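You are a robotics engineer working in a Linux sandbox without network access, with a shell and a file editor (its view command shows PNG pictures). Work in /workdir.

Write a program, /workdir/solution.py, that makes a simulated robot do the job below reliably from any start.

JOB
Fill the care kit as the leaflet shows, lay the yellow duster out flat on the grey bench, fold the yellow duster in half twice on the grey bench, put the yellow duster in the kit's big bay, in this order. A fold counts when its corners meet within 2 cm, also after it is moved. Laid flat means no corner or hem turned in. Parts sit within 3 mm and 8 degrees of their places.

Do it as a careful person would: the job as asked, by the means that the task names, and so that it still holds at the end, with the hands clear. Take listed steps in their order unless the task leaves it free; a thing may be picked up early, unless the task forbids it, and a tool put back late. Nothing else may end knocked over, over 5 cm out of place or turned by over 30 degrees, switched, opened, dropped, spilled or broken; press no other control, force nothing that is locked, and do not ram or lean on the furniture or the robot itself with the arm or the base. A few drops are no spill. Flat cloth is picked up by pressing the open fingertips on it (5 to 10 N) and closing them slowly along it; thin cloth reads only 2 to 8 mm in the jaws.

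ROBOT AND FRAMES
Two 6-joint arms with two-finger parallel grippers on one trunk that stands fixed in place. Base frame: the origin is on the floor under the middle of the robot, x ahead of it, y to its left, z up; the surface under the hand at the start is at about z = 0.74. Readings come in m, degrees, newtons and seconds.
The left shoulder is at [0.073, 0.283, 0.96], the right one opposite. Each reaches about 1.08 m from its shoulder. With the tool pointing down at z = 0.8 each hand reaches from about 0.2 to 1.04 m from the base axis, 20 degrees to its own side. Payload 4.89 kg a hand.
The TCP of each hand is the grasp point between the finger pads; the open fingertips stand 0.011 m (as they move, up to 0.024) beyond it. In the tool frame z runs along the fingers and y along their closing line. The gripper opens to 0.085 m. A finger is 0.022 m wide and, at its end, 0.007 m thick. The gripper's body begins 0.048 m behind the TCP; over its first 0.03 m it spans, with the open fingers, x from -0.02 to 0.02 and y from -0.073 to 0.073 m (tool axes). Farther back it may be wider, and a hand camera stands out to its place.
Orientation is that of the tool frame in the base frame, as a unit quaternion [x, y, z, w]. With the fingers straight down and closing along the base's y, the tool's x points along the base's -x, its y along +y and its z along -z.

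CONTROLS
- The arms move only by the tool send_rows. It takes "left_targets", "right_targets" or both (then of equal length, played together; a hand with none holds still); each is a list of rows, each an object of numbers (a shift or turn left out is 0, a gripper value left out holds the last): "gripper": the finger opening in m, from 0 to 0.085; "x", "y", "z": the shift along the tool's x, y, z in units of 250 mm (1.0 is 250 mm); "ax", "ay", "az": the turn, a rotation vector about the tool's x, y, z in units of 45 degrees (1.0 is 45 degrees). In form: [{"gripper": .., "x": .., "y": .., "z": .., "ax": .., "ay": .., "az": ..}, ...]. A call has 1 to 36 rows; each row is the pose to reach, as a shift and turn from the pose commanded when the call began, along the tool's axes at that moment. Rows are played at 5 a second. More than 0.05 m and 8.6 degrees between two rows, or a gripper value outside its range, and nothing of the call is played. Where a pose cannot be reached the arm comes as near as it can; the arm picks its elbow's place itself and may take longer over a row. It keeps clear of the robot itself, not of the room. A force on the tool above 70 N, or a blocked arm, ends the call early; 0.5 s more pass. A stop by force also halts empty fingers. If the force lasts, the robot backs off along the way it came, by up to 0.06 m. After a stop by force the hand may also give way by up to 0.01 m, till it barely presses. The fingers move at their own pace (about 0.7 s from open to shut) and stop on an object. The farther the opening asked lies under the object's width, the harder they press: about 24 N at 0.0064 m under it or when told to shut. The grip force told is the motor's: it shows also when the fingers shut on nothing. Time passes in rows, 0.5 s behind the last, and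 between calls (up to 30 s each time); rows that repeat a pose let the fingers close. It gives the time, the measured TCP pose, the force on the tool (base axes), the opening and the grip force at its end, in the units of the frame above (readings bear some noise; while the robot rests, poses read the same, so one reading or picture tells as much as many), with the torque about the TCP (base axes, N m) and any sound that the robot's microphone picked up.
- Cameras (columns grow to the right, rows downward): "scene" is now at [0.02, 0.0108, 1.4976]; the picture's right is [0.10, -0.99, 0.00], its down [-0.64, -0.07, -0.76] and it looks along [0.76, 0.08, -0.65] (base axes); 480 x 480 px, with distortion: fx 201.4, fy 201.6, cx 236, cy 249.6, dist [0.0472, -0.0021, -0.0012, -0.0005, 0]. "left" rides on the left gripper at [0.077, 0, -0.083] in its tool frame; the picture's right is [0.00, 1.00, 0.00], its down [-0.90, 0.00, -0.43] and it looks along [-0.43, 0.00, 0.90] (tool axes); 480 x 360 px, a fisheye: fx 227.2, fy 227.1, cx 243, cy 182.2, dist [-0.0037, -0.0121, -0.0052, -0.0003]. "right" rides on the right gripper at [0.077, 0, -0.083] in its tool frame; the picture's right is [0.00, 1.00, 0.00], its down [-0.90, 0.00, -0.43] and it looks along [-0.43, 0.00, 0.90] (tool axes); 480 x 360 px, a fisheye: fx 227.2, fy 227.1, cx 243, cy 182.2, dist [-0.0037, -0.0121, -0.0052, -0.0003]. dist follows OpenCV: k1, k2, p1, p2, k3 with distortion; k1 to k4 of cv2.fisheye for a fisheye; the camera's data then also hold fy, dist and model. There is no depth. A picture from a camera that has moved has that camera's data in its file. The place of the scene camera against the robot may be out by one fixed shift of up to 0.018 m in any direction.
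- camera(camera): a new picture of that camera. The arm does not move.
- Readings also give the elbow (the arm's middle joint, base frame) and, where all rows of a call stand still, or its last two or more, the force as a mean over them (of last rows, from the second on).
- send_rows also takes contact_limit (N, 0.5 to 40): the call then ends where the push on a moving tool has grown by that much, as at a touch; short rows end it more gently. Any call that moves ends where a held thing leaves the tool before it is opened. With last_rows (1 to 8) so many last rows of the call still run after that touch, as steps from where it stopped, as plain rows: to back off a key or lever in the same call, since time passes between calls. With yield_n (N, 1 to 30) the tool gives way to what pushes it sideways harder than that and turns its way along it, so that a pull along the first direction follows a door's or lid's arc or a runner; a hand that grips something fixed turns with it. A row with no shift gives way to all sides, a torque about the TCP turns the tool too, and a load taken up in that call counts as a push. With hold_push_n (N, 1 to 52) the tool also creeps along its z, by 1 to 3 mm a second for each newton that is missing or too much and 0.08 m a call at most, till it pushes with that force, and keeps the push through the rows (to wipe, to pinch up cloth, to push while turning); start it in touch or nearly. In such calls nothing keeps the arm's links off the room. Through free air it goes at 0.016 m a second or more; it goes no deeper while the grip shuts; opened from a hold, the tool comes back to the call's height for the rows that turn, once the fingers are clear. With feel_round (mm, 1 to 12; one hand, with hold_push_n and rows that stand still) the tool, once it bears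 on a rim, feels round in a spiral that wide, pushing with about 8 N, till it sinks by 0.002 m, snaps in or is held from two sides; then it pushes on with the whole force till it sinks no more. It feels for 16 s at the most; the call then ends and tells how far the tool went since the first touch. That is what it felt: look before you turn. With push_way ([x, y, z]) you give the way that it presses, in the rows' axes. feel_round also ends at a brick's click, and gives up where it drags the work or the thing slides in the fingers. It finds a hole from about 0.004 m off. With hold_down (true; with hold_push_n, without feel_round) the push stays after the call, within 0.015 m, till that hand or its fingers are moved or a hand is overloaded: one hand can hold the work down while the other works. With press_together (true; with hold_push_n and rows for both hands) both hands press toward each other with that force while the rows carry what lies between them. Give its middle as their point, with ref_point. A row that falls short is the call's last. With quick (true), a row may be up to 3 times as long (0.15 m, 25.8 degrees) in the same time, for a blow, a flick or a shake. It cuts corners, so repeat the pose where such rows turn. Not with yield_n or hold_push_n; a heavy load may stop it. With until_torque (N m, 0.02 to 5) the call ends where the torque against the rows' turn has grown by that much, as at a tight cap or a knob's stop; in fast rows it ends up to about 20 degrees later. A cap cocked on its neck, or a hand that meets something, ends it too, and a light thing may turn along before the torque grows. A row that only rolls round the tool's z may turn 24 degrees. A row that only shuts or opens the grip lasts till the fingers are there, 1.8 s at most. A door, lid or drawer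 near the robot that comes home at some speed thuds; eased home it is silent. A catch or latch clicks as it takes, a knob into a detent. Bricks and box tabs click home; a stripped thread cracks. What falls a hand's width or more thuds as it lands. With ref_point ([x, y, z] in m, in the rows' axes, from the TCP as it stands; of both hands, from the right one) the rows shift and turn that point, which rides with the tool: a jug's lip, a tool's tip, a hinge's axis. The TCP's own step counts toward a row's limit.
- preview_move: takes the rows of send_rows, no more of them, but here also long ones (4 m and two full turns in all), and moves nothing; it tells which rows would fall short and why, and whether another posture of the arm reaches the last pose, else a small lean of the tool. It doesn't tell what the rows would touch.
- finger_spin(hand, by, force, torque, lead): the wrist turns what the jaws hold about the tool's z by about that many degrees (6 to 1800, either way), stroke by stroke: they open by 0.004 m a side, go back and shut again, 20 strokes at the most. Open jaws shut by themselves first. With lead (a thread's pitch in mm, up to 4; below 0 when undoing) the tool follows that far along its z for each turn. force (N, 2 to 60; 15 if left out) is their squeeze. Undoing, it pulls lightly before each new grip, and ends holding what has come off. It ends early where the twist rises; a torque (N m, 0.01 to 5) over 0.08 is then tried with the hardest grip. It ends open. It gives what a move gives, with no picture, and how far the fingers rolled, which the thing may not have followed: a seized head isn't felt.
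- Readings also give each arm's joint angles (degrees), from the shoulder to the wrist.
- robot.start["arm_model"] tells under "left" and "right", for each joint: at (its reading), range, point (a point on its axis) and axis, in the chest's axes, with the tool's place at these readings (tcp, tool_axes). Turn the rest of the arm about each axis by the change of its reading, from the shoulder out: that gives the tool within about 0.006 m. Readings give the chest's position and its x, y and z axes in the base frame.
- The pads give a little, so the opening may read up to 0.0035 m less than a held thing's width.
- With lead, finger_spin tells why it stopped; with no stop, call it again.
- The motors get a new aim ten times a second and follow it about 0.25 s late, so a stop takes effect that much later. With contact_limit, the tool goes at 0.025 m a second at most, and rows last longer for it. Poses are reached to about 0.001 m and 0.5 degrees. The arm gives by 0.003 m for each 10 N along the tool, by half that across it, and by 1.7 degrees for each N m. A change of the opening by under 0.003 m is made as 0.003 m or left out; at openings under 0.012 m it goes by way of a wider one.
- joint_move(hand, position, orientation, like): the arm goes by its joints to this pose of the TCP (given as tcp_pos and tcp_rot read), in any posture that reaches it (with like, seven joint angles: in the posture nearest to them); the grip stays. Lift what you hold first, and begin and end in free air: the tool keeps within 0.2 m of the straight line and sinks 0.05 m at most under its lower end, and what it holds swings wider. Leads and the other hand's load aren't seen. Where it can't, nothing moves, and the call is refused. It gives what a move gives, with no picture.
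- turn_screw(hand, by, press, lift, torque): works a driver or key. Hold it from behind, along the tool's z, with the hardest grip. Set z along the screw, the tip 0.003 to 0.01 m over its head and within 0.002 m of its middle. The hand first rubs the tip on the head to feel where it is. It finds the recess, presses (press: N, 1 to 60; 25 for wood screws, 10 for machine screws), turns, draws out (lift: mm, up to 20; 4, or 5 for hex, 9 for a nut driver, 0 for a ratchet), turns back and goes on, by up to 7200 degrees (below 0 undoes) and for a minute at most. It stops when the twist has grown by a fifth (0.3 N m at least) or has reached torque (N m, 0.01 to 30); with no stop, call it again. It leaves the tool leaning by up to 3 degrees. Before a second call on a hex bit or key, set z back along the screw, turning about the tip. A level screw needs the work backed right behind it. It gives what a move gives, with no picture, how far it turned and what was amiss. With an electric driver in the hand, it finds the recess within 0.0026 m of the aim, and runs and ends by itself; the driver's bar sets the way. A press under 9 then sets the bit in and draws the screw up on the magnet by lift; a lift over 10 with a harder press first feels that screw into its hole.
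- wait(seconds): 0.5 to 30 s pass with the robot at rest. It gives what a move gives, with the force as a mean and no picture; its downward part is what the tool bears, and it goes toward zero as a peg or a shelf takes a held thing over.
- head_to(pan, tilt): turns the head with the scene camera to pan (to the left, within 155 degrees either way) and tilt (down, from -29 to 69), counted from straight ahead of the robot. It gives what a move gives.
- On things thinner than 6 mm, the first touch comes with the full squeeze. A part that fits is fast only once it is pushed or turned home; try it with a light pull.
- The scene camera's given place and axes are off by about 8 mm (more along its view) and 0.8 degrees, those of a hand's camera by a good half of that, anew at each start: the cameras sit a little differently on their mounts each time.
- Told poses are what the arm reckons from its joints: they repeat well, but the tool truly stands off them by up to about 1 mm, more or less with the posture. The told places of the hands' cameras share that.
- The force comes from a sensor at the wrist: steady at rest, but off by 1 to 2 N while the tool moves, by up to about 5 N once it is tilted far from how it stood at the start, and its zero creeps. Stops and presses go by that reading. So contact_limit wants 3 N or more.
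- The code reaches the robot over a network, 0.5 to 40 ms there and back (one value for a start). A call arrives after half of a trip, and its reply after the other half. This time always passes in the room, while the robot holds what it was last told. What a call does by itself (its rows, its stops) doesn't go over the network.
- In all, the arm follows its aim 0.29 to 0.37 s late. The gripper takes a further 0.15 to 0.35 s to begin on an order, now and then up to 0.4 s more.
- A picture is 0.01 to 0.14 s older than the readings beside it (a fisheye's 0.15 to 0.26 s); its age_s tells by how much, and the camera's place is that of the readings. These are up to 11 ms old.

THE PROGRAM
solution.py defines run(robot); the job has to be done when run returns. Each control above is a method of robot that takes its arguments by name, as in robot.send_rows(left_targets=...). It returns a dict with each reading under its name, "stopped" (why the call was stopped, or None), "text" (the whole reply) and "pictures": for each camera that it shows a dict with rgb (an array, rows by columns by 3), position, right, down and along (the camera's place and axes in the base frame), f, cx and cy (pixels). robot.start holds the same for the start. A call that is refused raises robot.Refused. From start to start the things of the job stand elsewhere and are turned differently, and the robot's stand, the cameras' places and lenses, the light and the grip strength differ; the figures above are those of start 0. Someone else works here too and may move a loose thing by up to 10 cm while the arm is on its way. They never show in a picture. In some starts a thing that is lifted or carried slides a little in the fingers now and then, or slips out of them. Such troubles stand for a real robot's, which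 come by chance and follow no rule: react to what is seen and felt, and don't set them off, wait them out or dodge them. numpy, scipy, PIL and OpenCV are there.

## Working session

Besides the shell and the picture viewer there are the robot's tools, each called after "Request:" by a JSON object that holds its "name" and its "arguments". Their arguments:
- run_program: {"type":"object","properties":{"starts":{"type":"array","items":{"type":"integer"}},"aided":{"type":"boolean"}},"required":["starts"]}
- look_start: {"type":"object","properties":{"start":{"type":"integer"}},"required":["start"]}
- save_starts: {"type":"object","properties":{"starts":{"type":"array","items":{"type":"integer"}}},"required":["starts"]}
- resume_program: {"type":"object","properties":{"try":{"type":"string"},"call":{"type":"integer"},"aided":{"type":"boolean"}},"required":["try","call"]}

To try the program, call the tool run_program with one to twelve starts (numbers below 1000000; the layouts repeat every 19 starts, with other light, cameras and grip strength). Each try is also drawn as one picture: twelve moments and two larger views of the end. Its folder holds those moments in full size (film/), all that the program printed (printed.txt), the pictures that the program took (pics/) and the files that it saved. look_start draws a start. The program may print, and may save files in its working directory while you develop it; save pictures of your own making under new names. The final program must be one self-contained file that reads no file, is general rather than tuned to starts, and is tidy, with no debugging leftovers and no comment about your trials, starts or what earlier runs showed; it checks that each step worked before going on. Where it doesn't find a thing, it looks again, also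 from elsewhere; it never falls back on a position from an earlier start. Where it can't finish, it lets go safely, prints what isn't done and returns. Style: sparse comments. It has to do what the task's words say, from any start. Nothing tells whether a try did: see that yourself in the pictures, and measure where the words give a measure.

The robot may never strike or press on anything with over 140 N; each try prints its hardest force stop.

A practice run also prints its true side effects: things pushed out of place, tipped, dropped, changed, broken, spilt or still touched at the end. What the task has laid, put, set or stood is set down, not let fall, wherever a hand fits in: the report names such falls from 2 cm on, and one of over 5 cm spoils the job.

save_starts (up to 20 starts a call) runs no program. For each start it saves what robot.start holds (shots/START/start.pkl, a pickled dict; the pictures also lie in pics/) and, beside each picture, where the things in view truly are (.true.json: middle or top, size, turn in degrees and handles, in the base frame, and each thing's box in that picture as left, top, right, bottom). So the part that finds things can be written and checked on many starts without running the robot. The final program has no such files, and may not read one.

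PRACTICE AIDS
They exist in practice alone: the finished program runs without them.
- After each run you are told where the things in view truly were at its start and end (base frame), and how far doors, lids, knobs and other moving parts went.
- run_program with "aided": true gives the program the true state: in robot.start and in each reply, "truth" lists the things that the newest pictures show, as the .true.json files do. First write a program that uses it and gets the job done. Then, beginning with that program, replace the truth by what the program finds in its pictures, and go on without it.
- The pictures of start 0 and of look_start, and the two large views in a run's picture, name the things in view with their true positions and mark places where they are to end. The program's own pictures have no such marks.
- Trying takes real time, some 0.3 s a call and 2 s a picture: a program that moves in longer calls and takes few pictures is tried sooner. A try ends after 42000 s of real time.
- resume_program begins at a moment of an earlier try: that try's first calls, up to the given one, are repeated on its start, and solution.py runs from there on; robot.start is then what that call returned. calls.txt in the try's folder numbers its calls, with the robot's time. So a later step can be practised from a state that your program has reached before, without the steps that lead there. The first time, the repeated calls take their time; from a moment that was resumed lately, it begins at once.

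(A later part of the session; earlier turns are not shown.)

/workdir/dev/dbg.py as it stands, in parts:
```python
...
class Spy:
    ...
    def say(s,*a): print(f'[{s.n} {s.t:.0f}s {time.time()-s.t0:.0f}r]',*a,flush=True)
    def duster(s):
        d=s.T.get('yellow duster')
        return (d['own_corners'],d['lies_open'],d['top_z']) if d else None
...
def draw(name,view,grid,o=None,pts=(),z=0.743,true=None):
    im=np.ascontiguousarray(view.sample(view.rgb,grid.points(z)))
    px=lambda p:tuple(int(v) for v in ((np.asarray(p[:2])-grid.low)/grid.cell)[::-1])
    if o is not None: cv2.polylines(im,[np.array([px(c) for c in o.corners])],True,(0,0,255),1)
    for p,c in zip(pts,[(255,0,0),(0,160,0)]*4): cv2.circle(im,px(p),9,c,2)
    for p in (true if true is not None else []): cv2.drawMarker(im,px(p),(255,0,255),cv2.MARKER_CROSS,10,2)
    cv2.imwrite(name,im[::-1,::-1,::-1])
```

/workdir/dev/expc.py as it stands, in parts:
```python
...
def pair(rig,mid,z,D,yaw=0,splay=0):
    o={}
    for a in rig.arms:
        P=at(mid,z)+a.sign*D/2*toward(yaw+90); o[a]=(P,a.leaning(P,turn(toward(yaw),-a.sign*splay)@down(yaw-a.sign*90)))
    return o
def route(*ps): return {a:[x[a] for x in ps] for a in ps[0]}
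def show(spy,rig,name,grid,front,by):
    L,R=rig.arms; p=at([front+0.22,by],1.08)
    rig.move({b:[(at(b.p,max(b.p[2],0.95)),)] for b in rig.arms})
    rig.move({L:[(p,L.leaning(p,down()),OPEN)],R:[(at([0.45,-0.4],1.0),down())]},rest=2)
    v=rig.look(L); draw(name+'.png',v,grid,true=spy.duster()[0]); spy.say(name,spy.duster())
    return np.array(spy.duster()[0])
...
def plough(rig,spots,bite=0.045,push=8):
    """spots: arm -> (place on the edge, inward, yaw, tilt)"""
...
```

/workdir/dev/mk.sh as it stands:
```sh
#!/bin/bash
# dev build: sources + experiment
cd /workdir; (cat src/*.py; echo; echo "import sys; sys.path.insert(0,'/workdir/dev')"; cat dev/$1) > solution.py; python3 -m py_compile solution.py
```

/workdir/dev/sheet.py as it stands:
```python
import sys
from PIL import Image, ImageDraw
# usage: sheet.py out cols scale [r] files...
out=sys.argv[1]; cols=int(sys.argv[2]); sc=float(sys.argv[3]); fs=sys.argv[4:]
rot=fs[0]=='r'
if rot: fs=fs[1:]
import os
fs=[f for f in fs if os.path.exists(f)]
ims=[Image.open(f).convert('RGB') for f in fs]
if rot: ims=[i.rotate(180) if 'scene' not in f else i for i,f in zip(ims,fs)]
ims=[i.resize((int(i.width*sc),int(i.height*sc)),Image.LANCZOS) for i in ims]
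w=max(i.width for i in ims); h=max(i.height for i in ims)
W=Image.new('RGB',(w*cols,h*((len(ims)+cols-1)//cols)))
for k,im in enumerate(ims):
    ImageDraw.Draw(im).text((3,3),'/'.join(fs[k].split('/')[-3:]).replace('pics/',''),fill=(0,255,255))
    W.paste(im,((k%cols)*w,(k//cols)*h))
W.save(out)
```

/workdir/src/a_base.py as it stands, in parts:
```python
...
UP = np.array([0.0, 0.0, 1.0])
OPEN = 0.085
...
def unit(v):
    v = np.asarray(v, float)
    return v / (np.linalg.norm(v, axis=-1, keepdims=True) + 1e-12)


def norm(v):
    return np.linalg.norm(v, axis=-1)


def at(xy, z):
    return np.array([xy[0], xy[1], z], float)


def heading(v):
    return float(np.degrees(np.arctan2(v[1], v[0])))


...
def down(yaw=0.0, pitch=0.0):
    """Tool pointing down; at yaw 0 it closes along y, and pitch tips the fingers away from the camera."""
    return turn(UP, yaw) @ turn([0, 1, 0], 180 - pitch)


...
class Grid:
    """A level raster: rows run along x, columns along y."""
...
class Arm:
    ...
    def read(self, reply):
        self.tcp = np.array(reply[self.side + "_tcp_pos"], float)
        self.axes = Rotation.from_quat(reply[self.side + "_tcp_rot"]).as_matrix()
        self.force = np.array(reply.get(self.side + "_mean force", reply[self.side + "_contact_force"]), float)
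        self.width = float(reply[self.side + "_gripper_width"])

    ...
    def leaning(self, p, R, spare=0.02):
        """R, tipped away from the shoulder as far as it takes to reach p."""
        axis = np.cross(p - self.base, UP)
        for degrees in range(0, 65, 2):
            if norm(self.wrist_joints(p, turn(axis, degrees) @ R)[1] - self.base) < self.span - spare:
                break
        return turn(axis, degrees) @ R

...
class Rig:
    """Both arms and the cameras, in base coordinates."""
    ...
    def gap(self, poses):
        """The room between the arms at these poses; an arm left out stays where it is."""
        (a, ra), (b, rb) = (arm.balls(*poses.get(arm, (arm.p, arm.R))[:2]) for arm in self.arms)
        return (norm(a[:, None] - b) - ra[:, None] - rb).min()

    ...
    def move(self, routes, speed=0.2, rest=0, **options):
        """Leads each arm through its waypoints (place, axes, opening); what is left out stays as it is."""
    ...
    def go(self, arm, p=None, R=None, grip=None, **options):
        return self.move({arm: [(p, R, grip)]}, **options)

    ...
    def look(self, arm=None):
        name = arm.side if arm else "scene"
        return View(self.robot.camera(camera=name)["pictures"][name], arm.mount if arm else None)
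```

View /workdir/dev/a.png

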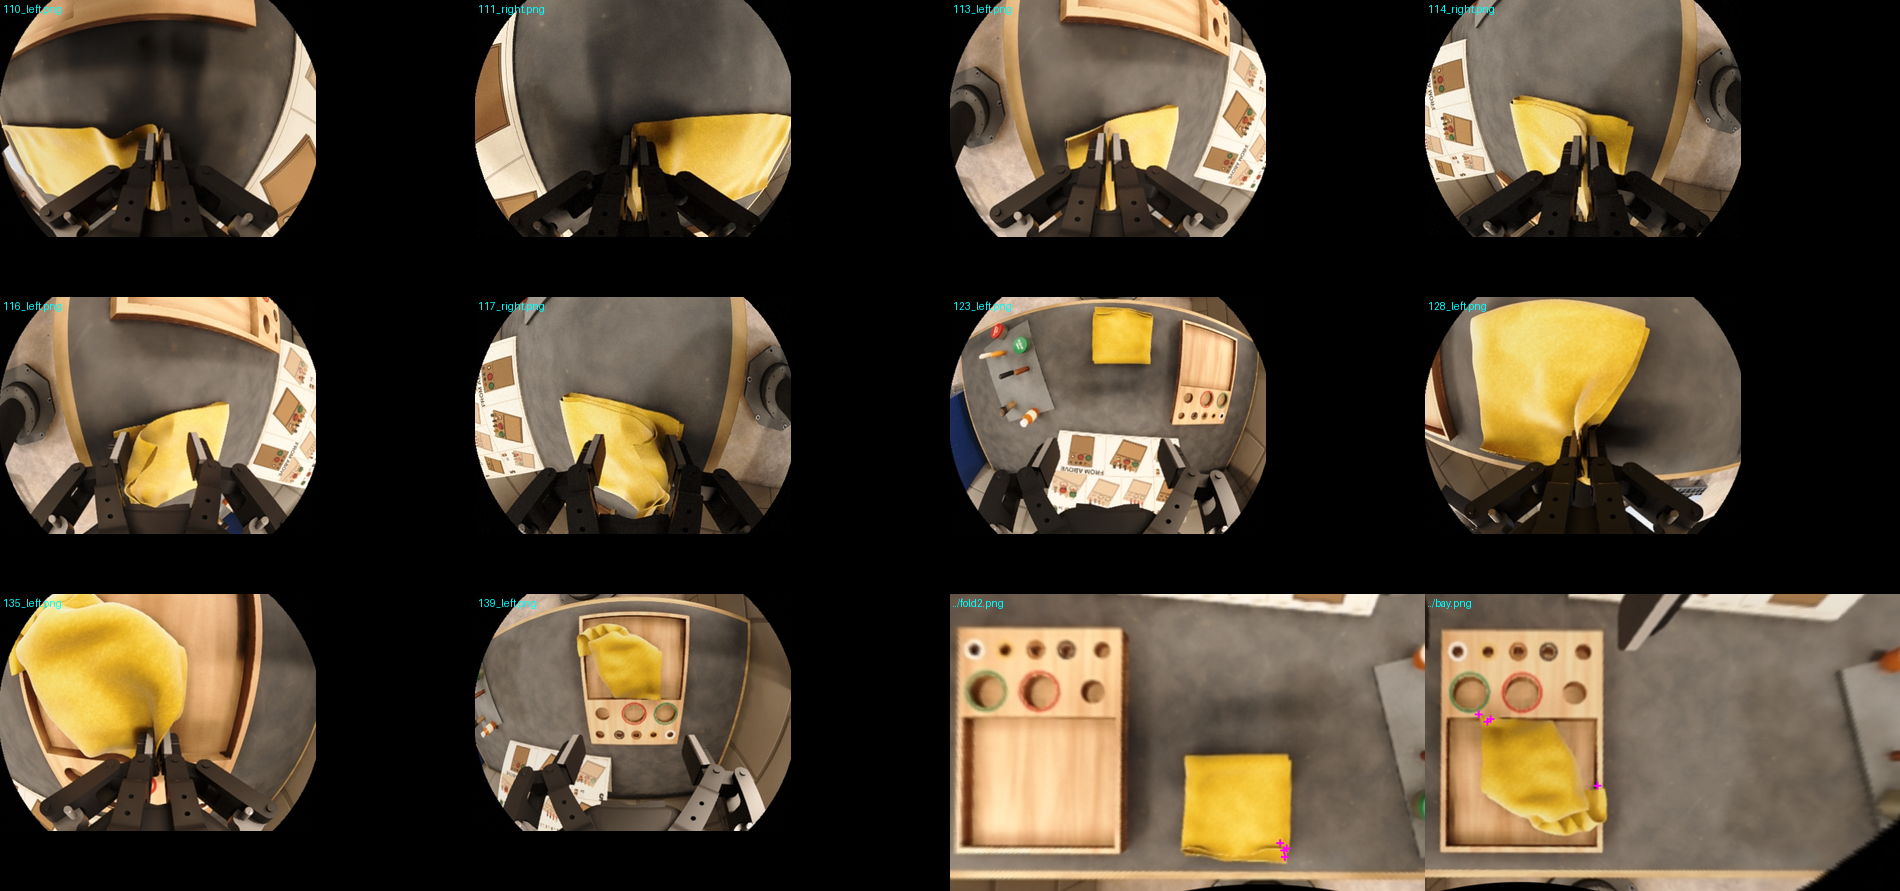

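```bash
cd /workdir; python3 - <<'EOF'
s=open('dev/expc.py').read()
open('dev/exp7.py','w').write(s+'''
@quiet
def run(robot):
    spy=Spy(robot); rig=Rig(spy); L,R=rig.arms
    bx,by=.745,.01; front=bx-.34
    grid=Grid([front-0.03,by-0.25],[front+0.42,by+0.47],0.001)
    rig.move({a:[(at([0.5,0.05+a.sign*0.2],0.95),down(-a.sign*90))] for a in rig.arms},rest=2)
    rig.look(); c=np.array(spy.duster()[0]); cn,cf=c[1:3].mean(0),c[[0,3]].mean(0)
    u=unit(at(cf-cn,0)); lf=np.cross(UP,u); yaw=heading(u)
    q,p=cf+lf*0.015,cf+lf*(0.152-0.015); S=norm(cf-cn)
    plough(rig,{L:(p,-u,yaw-90,3.5),R:(q,-u,yaw+90,3.5)})
    print(spy.duster())
    def two(s,z): return {a:(at(x-u*s,z+0.024),down(yaw-a.sign*90)) for a,x in ((L,p),(R,q))}
    rig.move(route(two(0.08,0.795),two(0.16,0.855),two(S-0.085,0.79),two(S-0.045,0.754)),speed=0.1,rest=1)
    rig.look(L); rig.look(R); spy.say('laid',spy.duster())
    rig.move({a:[(None,None,0.04)] for a in rig.arms},rest=1)
    rig.look(R); spy.say('open',spy.duster())
    rig.move(route(two(S-0.04,0.749),two(S+0.035,0.749)),speed=0.05);rig.look(R); spy.say('swept',spy.duster())
    rig.move(route(two(S+0.035,0.88)),speed=0.1)
    rig.move({R:[(at([0.5,-0.25],0.95),)]})
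    c=show(spy,rig,'fold2',grid,front,by)
    if np.ptp(c[:,:2],axis=0).max()>0.03: return
    rig.move({a:[(at([0.5,0.05+a.sign*0.2],0.95),down(-a.sign*90))] for a in rig.arms},rest=2)
    e=c[1:3].mean(0)+u*0.153; q,p=e+lf*0.017,e+lf*(0.152-0.015); D=norm(p-q); mid=(p+q)/2
    plough(rig,{L:(p,-u,yaw-90,5),R:(q,-u,yaw+90,5)},0.04); rig.look(L); rig.look(R); print(spy.duster())
    y=by+0.31; wall=bx-0.297
    rig.move(route(pair(rig,mid-u*0.06,0.84,D,yaw),pair(rig,mid-u*0.1,0.95,D,yaw),pair(rig,[front-0.03,y],0.95,D),pair(rig,[front-0.03,y],0.87,D)),speed=0.12,rest=2); rig.look(); spy.say('hang',spy.duster(),rig.gap({}))
    rig.move(route(pair(rig,[wall+0.03,y],0.85,D),pair(rig,[wall+0.11,y],0.80,D),pair(rig,[wall+0.135,y],0.783,D)),speed=0.08,rest=1); rig.look(L); rig.look(R); spy.say('laid',spy.duster())
    rig.move({a:[(None,None,0.04)] for a in rig.arms},rest=1); rig.move({a:[(at(a.p,0.92),)] for a in rig.arms}); rig.move({R:[(at([0.5,-0.1],0.95),)]})
    p=at([bx-0.15,by+0.325],1.0); rig.go(L,p,L.leaning(p,down()),OPEN,rest=2); v=rig.look(L); draw('bay.png',v,grid,true=spy.duster()[0],z=0.75); spy.say(spy.duster())
''')
EOF
dev/mk.sh exp7.py
```

```text
(no output)
```

Request:
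{"name": "resume_program", "arguments": {"try": "017_start2", "call": 78, "aided": true}}

```text
start 2: the program ran to its end; ended at 226 s after 33 calls; force stops 0; side effects: none; picture: runs/022_start2/film.png
truly, at the start (base frame, m): green wax tin middle [0.511, -0.24, 0.766], turned 22.0 degrees; red wax tin middle [0.444, -0.337, 0.764], turned 176.0 degrees; oil bottle middle [0.732, -0.236, 0.79], turned -5.0 degrees; cream filler stick middle [0.514, -0.383, 0.783], turned -76.0 degrees; orange filler stick middle [0.52, -0.326, 0.783], turned -76.0 degrees; brown filler stick middle [0.586, -0.238, 0.783], turned -76.0 degrees; black filler stick middle [0.591, -0.3, 0.783], turned -76.0 degrees; round wax brush middle [0.699, -0.319, 0.788], turned 16.0 degrees; yellow duster middle [0.604, -0.014, 0.762], its own corners [[0.658, 0.052, 0.741], [0.701, -0.037, 0.741], [0.585, 0.015, 0.797], [0.57, 0.09, 0.741]], 20% lying open; grey bench top [0.745, 0.01, 0.74], turned -90.0 degrees; kit's big bay top [0.544, 0.335, 0.746], turned -90.0 degrees; polish parts board middle [0.601, -0.298, 0.744], turned -76.0 degrees; care kit tray middle [0.605, 0.335, 0.751], turned -90.0 degrees; care kit leaflet middle [0.915, 0.045, 0.873], turned -95.0 degrees
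truly, at the end (base frame, m): green wax tin middle [0.511, -0.24, 0.766], turned 22.0 degrees; red wax tin middle [0.444, -0.337, 0.764], turned 176.0 degrees; oil bottle middle [0.732, -0.236, 0.79], turned -5.0 degrees; cream filler stick middle [0.514, -0.383, 0.783], turned -76.0 degrees; orange filler stick middle [0.52, -0.326, 0.783], turned -76.0 degrees; brown filler stick middle [0.586, -0.238, 0.783], turned -76.0 degrees; black filler stick middle [0.591, -0.3, 0.783], turned -76.0 degrees; round wax brush middle [0.699, -0.319, 0.788], turned 16.0 degrees; yellow duster middle [0.528, 0.313, 0.75], its own corners [[0.462, 0.228, 0.755], [0.461, 0.234, 0.752], [0.459, 0.238, 0.747], [0.468, 0.234, 0.761]], 26% lying open; grey bench top [0.745, 0.01, 0.74], turned -90.0 degrees; kit's big bay top [0.544, 0.335, 0.746], turned -90.0 degrees; care kit tray middle [0.605, 0.335, 0.751], turned -90.0 degrees; polish parts board middle [0.601, -0.298, 0.744], turned -76.0 degrees
```

```bash
cd /workdir; cat runs/022_start2/log.txt | cut -c1-260; cd runs/022_start2/pics; python3 /workdir/dev/sheet.py /workdir/dev/a.png 4 0.66 $(ls *left.png *right.png | sort | awk -F_ '$1>105') ../fold2.png ../bay.png
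```

```text
[5 175s 54r] plough [(array([0.7022, 0.1125, 0.7719]), 0.0048), (array([ 0.7031, -0.0096,  0.7728]), 0.0052)]
([[0.746, -0.029, 0.744], [0.434, -0.027, 0.744], [0.429, -0.022, 0.741], [0.746, -0.021, 0.742]], 0.49, 0.756)
[8 179s 86r] laid ([[0.477, -0.028, 0.759], [0.44, -0.032, 0.745], [0.435, -0.028, 0.741], [0.476, -0.019, 0.754]], 0.26, 0.772)
[10 181s 96r] open ([[0.475, -0.023, 0.768], [0.438, -0.031, 0.747], [0.435, -0.028, 0.741], [0.476, -0.014, 0.765]], 0.26, 0.77)
[12 183s 108r] swept ([[0.42, -0.031, 0.744], [0.437, -0.033, 0.742], [0.435, -0.029, 0.741], [0.421, -0.021, 0.747]], 0.27, 0.76)
[17 192s 119r] fold2 ([[0.42, -0.031, 0.746], [0.437, -0.033, 0.742], [0.435, -0.029, 0.741], [0.425, -0.022, 0.755]], 0.27, 0.759)
[21 206s 187r] plough [(array([0.5512, 0.1054, 0.7732]), 0.004), (array([ 0.5512, -0.0134,  0.7769]), 0.0048)]
([[0.424, -0.045, 0.746], [0.435, -0.043, 0.741], [0.433, -0.038, 0.741], [0.431, -0.038, 0.755]], 0.23, 0.77)
[25 212s 238r] hang ([[0.37, 0.234, 0.71], [0.379, 0.242, 0.707], [0.383, 0.247, 0.703], [0.364, 0.239, 0.72]], 0.06, 0.861) 0.031900140543350976
[28 216s 276r] laid ([[0.462, 0.228, 0.755], [0.46, 0.234, 0.752], [0.458, 0.238, 0.747], [0.468, 0.234, 0.761]], 0.23, 0.777)
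[33 226s 316r] ([[0.462, 0.228, 0.755], [0.461, 0.234, 0.752], [0.459, 0.238, 0.747], [0.468, 0.234, 0.761]], 0.26, 0.765)
```

View /workdir/dev/a.png

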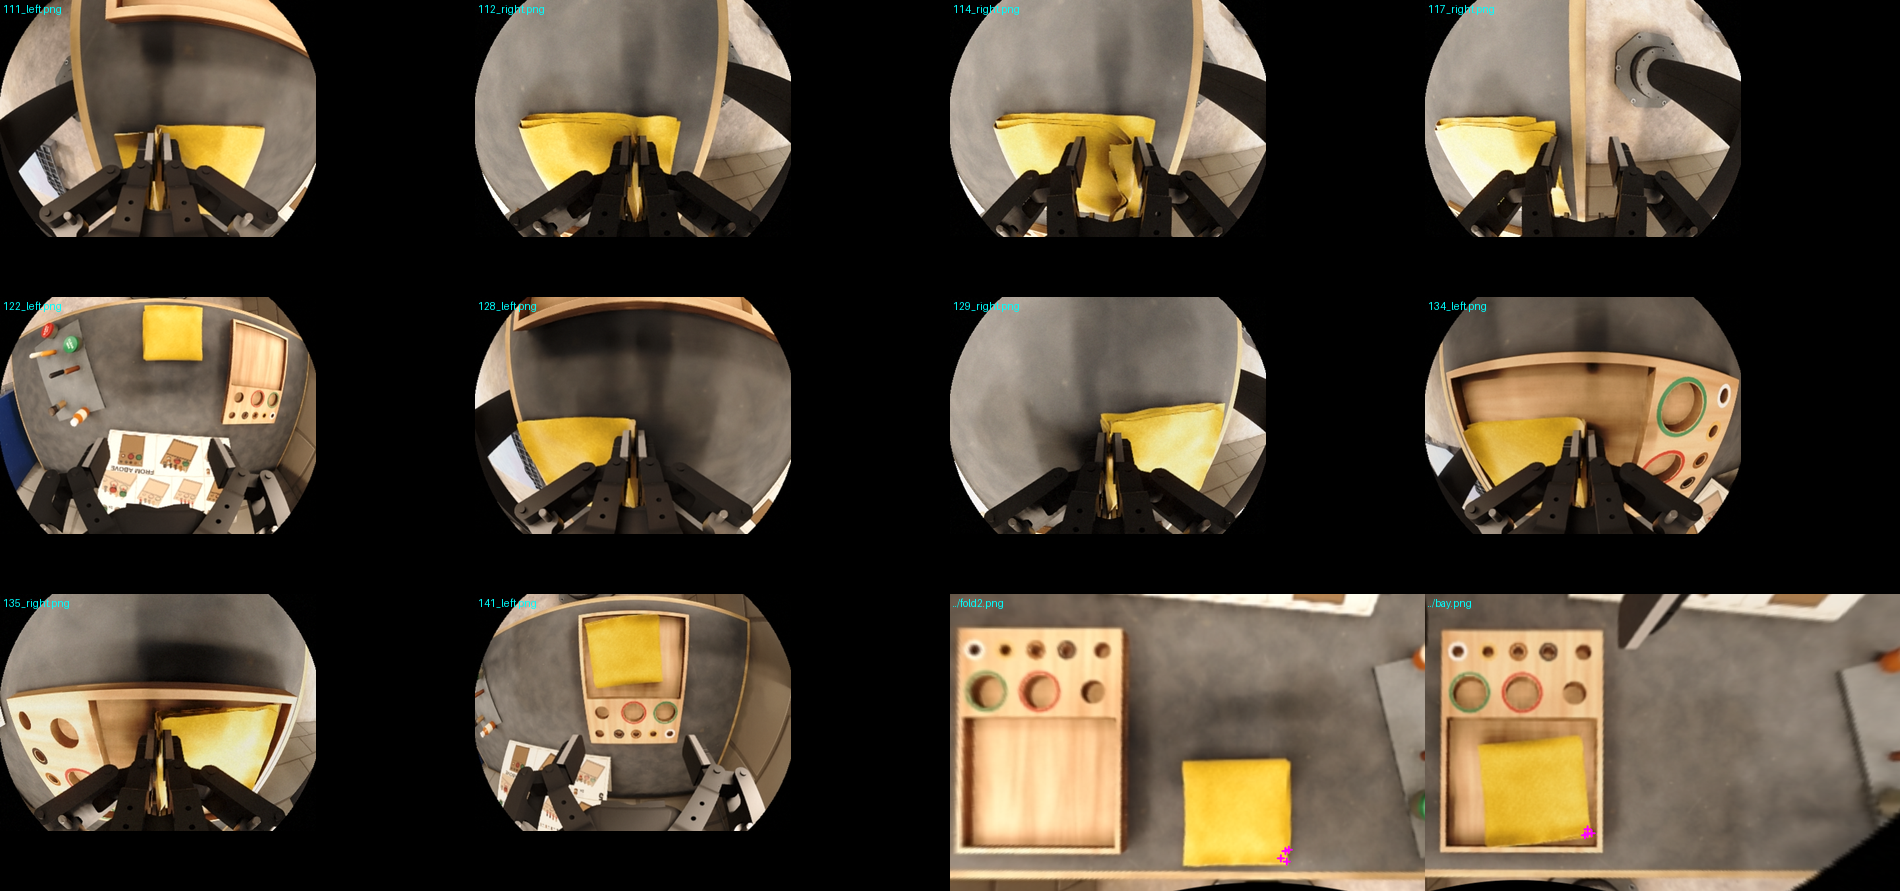

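```bash
cd /workdir && ls && ls src dev && wc -l src/* dev/*.py && cat src/a_base.py
```

```text
__pycache__
dev
pics
runs
shots
solution.py
src
start0
dev:
__pycache__
a.png
b.png
dbg.py
exp1.py
exp2.py
exp3.py
exp4.py
exp5.py
exp6.py
exp7.py
exp8.py
exp9.py
expc.py
lib0.py
mk.sh
off.py
sheet.py
t.py
tr.py

src:
a_base.py
c_cloth.py
  280 src/a_base.py
   35 src/c_cloth.py
   41 dev/dbg.py
   66 dev/exp1.py
   25 dev/exp2.py
   51 dev/exp3.py
   24 dev/exp4.py
   50 dev/exp5.py
   43 dev/exp6.py
   67 dev/exp7.py
   44 dev/exp8.py
   52 dev/exp9.py
   37 dev/expc.py
  115 dev/lib0.py
   10 dev/off.py
   17 dev/sheet.py
   12 dev/t.py
    7 dev/tr.py
  976 total
"""Fills the care kit, then spreads the duster, folds it twice and lays it in the big bay."""
import itertools

import cv2
import numpy as np
from scipy.optimize import least_squares
from scipy.spatial.transform import Rotation

BENCH = 0.74
UP = np.array([0.0, 0.0, 1.0])
OPEN = 0.085


class Trouble(Exception):
    """A step did not go as planned."""


# ---------------------------------------------------------------- geometry

def unit(v):
    v = np.asarray(v, float)
    return v / (np.linalg.norm(v, axis=-1, keepdims=True) + 1e-12)


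def norm(v):
    return np.linalg.norm(v, axis=-1)


def at(xy, z):
    return np.array([xy[0], xy[1], z], float)


def heading(v):
    return float(np.degrees(np.arctan2(v[1], v[0])))


def toward(degrees):
    return np.array([np.cos(np.radians(degrees)), np.sin(np.radians(degrees)), 0.0])


def wrap(degrees, period=360):
    return (degrees + period / 2) % period - period / 2


def turn(axis, degrees):
    return Rotation.from_rotvec(unit(axis) * np.radians(degrees)).as_matrix()


def rotvec(R):
    return Rotation.from_matrix(R).as_rotvec()


def down(yaw=0.0, pitch=0.0):
    """Tool pointing down; at yaw 0 it closes along y, and pitch tips the fingers away from the camera."""
    return turn(UP, yaw) @ turn([0, 1, 0], 180 - pitch)


def fingertip(opening):
    """How far the fingertips stand beyond the TCP."""
    return 0.0571 * np.sqrt(1 - ((opening / 2 - 0.0048) / 0.0571) ** 2) - 0.0322


# ---------------------------------------------------------------- cameras

class View:
    """A picture with its camera; mount is a correction of the camera's place, in its own axes."""

    def __init__(self, picture, mount=None):
        self.rgb = np.asarray(picture["rgb"])
        u, _, v = np.linalg.svd(np.array([picture["right"], picture["down"], picture["along"]], float).T)
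        self.told = np.array(picture["position"], float), u @ v
        self.focal = np.array([picture["f"], picture.get("fy", picture["f"])])
        self.middle = np.array([picture["cx"], picture["cy"]])
        self.k = np.array(picture["dist"], float)
        self.fisheye = picture["model"] == "fisheye"
        self.remount(np.zeros(6) if mount is None else mount)

    def remount(self, mount):
        p, R = self.told
        self.p = p + R @ mount[:3]
        self.R = R @ Rotation.from_rotvec(mount[3:]).as_matrix()

    def project(self, points):
        q = (np.asarray(points, float) - self.p) @ self.R
        k = self.k
        if self.fisheye:
            r = norm(q[..., :2]) + 1e-12
            t = np.minimum(np.arctan2(r, q[..., 2]), 1.5)
            s = t * t
            flat = q[..., :2] * (t * (1 + s * (k[0] + s * (k[1] + s * (k[2] + s * k[3])))) / r)[..., None]
        else:
            x, y = np.moveaxis(q[..., :2] / np.maximum(q[..., 2:], 1e-3), -1, 0)
            s = np.minimum(x * x + y * y, 9)
            m = 1 + s * (k[0] + s * (k[1] + s * k[4]))
            flat = np.stack([x * m + 2 * k[2] * x * y + k[3] * (s + 2 * x * x),
                             y * m + 2 * k[3] * x * y + k[2] * (s + 2 * y * y)], -1)
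        return flat * self.focal + self.middle

    def sample(self, image, points):
        uv = self.project(points).astype(np.float32)
        return cv2.remap(image, uv[..., 0], uv[..., 1], cv2.INTER_LINEAR)


class Grid:
    """A level raster: rows run along x, columns along y."""

    def __init__(self, low, high, cell):
        self.low, self.cell = np.array(low[:2], float), cell
        self.shape = tuple(np.ceil((np.array(high[:2]) - self.low) / cell).astype(int))
        self.xy = self.low + cell * np.stack(np.indices(self.shape), -1)

    def points(self, z):
        return np.dstack([self.xy, np.full(self.shape, z)])

    def place(self, index):
        return self.low + self.cell * np.asarray(index, float)

    def best(self, score):
        index = np.unravel_index(np.argmax(score), score.shape)
        return self.place(index), float(score[index])


# ---------------------------------------------------------------- arms

class Arm:
    def __init__(self, side, start):
        self.side = side
        model = start["arm_model"][side]
        joints = np.array(model["point"])
        normal = np.array(model["axis"][1])
        planar = joints - np.outer(joints @ normal, normal)
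        self.base = joints[0] + np.array(start["chest position"])
        self.links = norm(planar[3] - planar[1]), norm(planar[4] - planar[3])
        self.span = sum(self.links)
        along = np.array(model["axis"][6])
        self.wrist = abs((joints[6] - joints[5]) @ model["axis"][5])
        self.offset = (np.array(model["tcp"]) - joints[0]) @ normal
        self.length = abs((np.array(model["tcp"]) - joints[5]) @ along)
        self.sign = np.sign(self.base[1])
        self.mount = np.zeros(6)
        self.grip = OPEN
        self.read(start)
        self.p, self.R = self.tcp, self.axes

    def read(self, reply):
        self.tcp = np.array(reply[self.side + "_tcp_pos"], float)
        self.axes = Rotation.from_quat(reply[self.side + "_tcp_rot"]).as_matrix()
        self.force = np.array(reply.get(self.side + "_mean force", reply[self.side + "_contact_force"]), float)
        self.width = float(reply[self.side + "_gripper_width"])

    def wrist_joints(self, p, R):
        """Where the wrist's last and first joint are for this pose, and the normal of the arm's plane."""
        last = p - R[:, 2] * self.length
        d = last - self.base
        normal = toward(heading(d) + 90 - np.degrees(np.arcsin(np.clip(self.offset / norm(d[:2]), -1, 1))))
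        return last, last - self.wrist * unit(np.cross(R[:, 2], normal)) - self.offset * normal, normal

    def reaches(self, p, R, spare=0.015):
        _, first, normal = self.wrist_joints(p, R)
        return (0.22 < norm(first - self.base) < self.span - spare and abs(R[:, 2] @ normal) < 0.92
                and abs(self.roll(p, R)) < 168)

    def roll(self, p, R):
        normal = self.wrist_joints(p, R)[2]
        return heading([normal @ R[:, 1], -normal @ R[:, 0]])

    def between(self, start, goal):
        """The turn that it takes, and the poses on the way; the wrist rolls the way that its range allows."""
        (p, R), (q, S) = start[:2], goal[:2]
        axis = np.cross(R[:, 2], S[:, 2])
        tilt = heading([R[:, 2] @ S[:, 2], norm(axis)])
        spin = heading((S[:, 0] @ turn(axis, tilt) @ R)[:2])
        spin += 360 * round((self.roll(p, R) - self.roll(q, S) - spin) / 360)
        return np.hypot(tilt, spin), lambda s: (p + s * (q - p), turn(axis, s * tilt) @ R @ turn(UP, s * spin))

    def leaning(self, p, R, spare=0.02):
        """R, tipped away from the shoulder as far as it takes to reach p."""
        axis = np.cross(p - self.base, UP)
        for degrees in range(0, 65, 2):
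            if norm(self.wrist_joints(p, turn(axis, degrees) @ R)[1] - self.base) < self.span - spare:
                break
        return turn(axis, degrees) @ R

    def balls(self, p, R):
        """Balls (middle, radius) that fill the arm at this pose."""
        last, first, normal = self.wrist_joints(p, R)
        side = np.sign(self.offset) * normal
        upper, fore = self.links
        d = min(norm(first - self.base), self.span)
        ahead = (upper ** 2 - fore ** 2 + d ** 2) / (2 * d)
        way = unit(first - self.base)
        elbow = self.base + ahead * way + np.sqrt(max(upper ** 2 - ahead ** 2, 0)) * unit(UP - way * way[2])
        knee = first + self.offset * normal
        x, y, z = R.T
        limbs = [(self.base + 0.138 * side, elbow + 0.138 * side, 0.065), (elbow, elbow + 0.16 * side, 0.065),
                 (elbow, first, 0.045), (first - 0.02 * side, knee, 0.042),
                 (knee + 0.02 * unit(knee - last), last, 0.042), (last - 0.02 * z, p - 0.1 * z, 0.042),
                 (p - 0.06 * z - 0.055 * y, p - 0.06 * z + 0.055 * y, 0.02), (p - 0.083 * z + 0.075 * x, p - 0.1 * z, 0.025),
                 (p - 0.06 * z, p + 0.01 * z, 0.018)]
        return (np.concatenate([np.linspace(a, b, 9) for a, b, _ in limbs]),
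                np.repeat([radius for *_, radius in limbs], 9))

    def row(self, p, R, grip):
        shift = self.R.T @ (p - self.p) / 0.25
        spin = np.degrees(rotvec(self.R.T @ R)) / 45
        return dict(zip(("x", "y", "z", "ax", "ay", "az", "gripper"), map(float, [*shift, *spin, grip])))


class Rig:
    """Both arms and the cameras, in base coordinates."""

    def __init__(self, robot):
        self.robot = robot
        self.left, self.right = Arm("left", robot.start), Arm("right", robot.start)
        self.arms = self.left, self.right

    def other(self, arm):
        return self.right if arm is self.left else self.left

    def gap(self, poses):
        """The room between the arms at these poses; an arm left out stays where it is."""
        (a, ra), (b, rb) = (arm.balls(*poses.get(arm, (arm.p, arm.R))[:2]) for arm in self.arms)
        return (norm(a[:, None] - b) - ra[:, None] - rb).min()

    def play(self, rows, **options):
        """Plays rows of (place, axes, opening) for each arm; tells why they were stopped, if they were."""
        count = len(next(iter(rows.values())))
        for first in range(0, count, 36):
            part = {arm: r[first:first + 36] for arm, r in rows.items()}
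            targets = {arm.side + "_targets": [arm.row(*row) for row in r] for arm, r in part.items()}
            reply = self.robot.send_rows(**targets, **options)
            stopped = reply["stopped"]
            for arm in self.arms:
                arm.read(reply)
            for arm, r in part.items():
                arm.p, arm.R, arm.grip = r[-1]
                astray = norm(arm.tcp - arm.p) > 0.012 or norm(rotvec(arm.R.T @ arm.axes)) > 0.08
                rested = len(r) > 2 and norm(r[-1][0] - r[-3][0]) < 1e-6 and norm(arm.force) < 4
                if stopped or astray or rested or "hold_push_n" in options:
                    arm.p, arm.R = arm.tcp, arm.axes
                if astray and not options:
                    stopped = stopped or "the %s hand fell short" % arm.side
            if stopped:
                return stopped
        return None

    def move(self, routes, speed=0.2, rest=0, **options):
        """Leads each arm through its waypoints (place, axes, opening); what is left out stays as it is."""
        last = {arm: (arm.p, arm.R, arm.grip) for arm in routes}
        rows = {arm: [] for arm in routes}
        for k in range(max(map(len, routes.values()))):
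            goal = {}
            for arm, route in routes.items():
                given = (*route[k], None, None)[:3] if k < len(route) else (None,) * 3
                goal[arm] = tuple(old if new is None else new for old, new in zip(last[arm], given))
            ways = {arm: arm.between(last[arm], goal[arm]) for arm in routes}
            steps = max(max(5 * norm(goal[arm][0] - last[arm][0]) / speed, ways[arm][0] / 8) for arm in routes)
            steps = max(1, int(np.ceil(steps - 1e-6)))
            for arm in routes:
                rows[arm] += [(*ways[arm][1](s), goal[arm][2]) for s in np.arange(1, steps + 1) / steps]
            last = goal
        stopped = self.play({arm: r + r[-1:] * rest for arm, r in rows.items()}, **options)
        if stopped and not options:
            raise Trouble(stopped)
        return stopped

    def go(self, arm, p=None, R=None, grip=None, **options):
        return self.move({arm: [(p, R, grip)]}, **options)

    def settle(self, *arms):
        """Rests, then takes the measured poses as the commanded ones."""
        reply = self.robot.wait(seconds=0.5)
        for arm in self.arms:
            arm.read(reply)
        for arm in arms:
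            arm.p, arm.R = arm.tcp, arm.axes

    def look(self, arm=None):
        name = arm.side if arm else "scene"
        return View(self.robot.camera(camera=name)["pictures"][name], arm.mount if arm else None)
```

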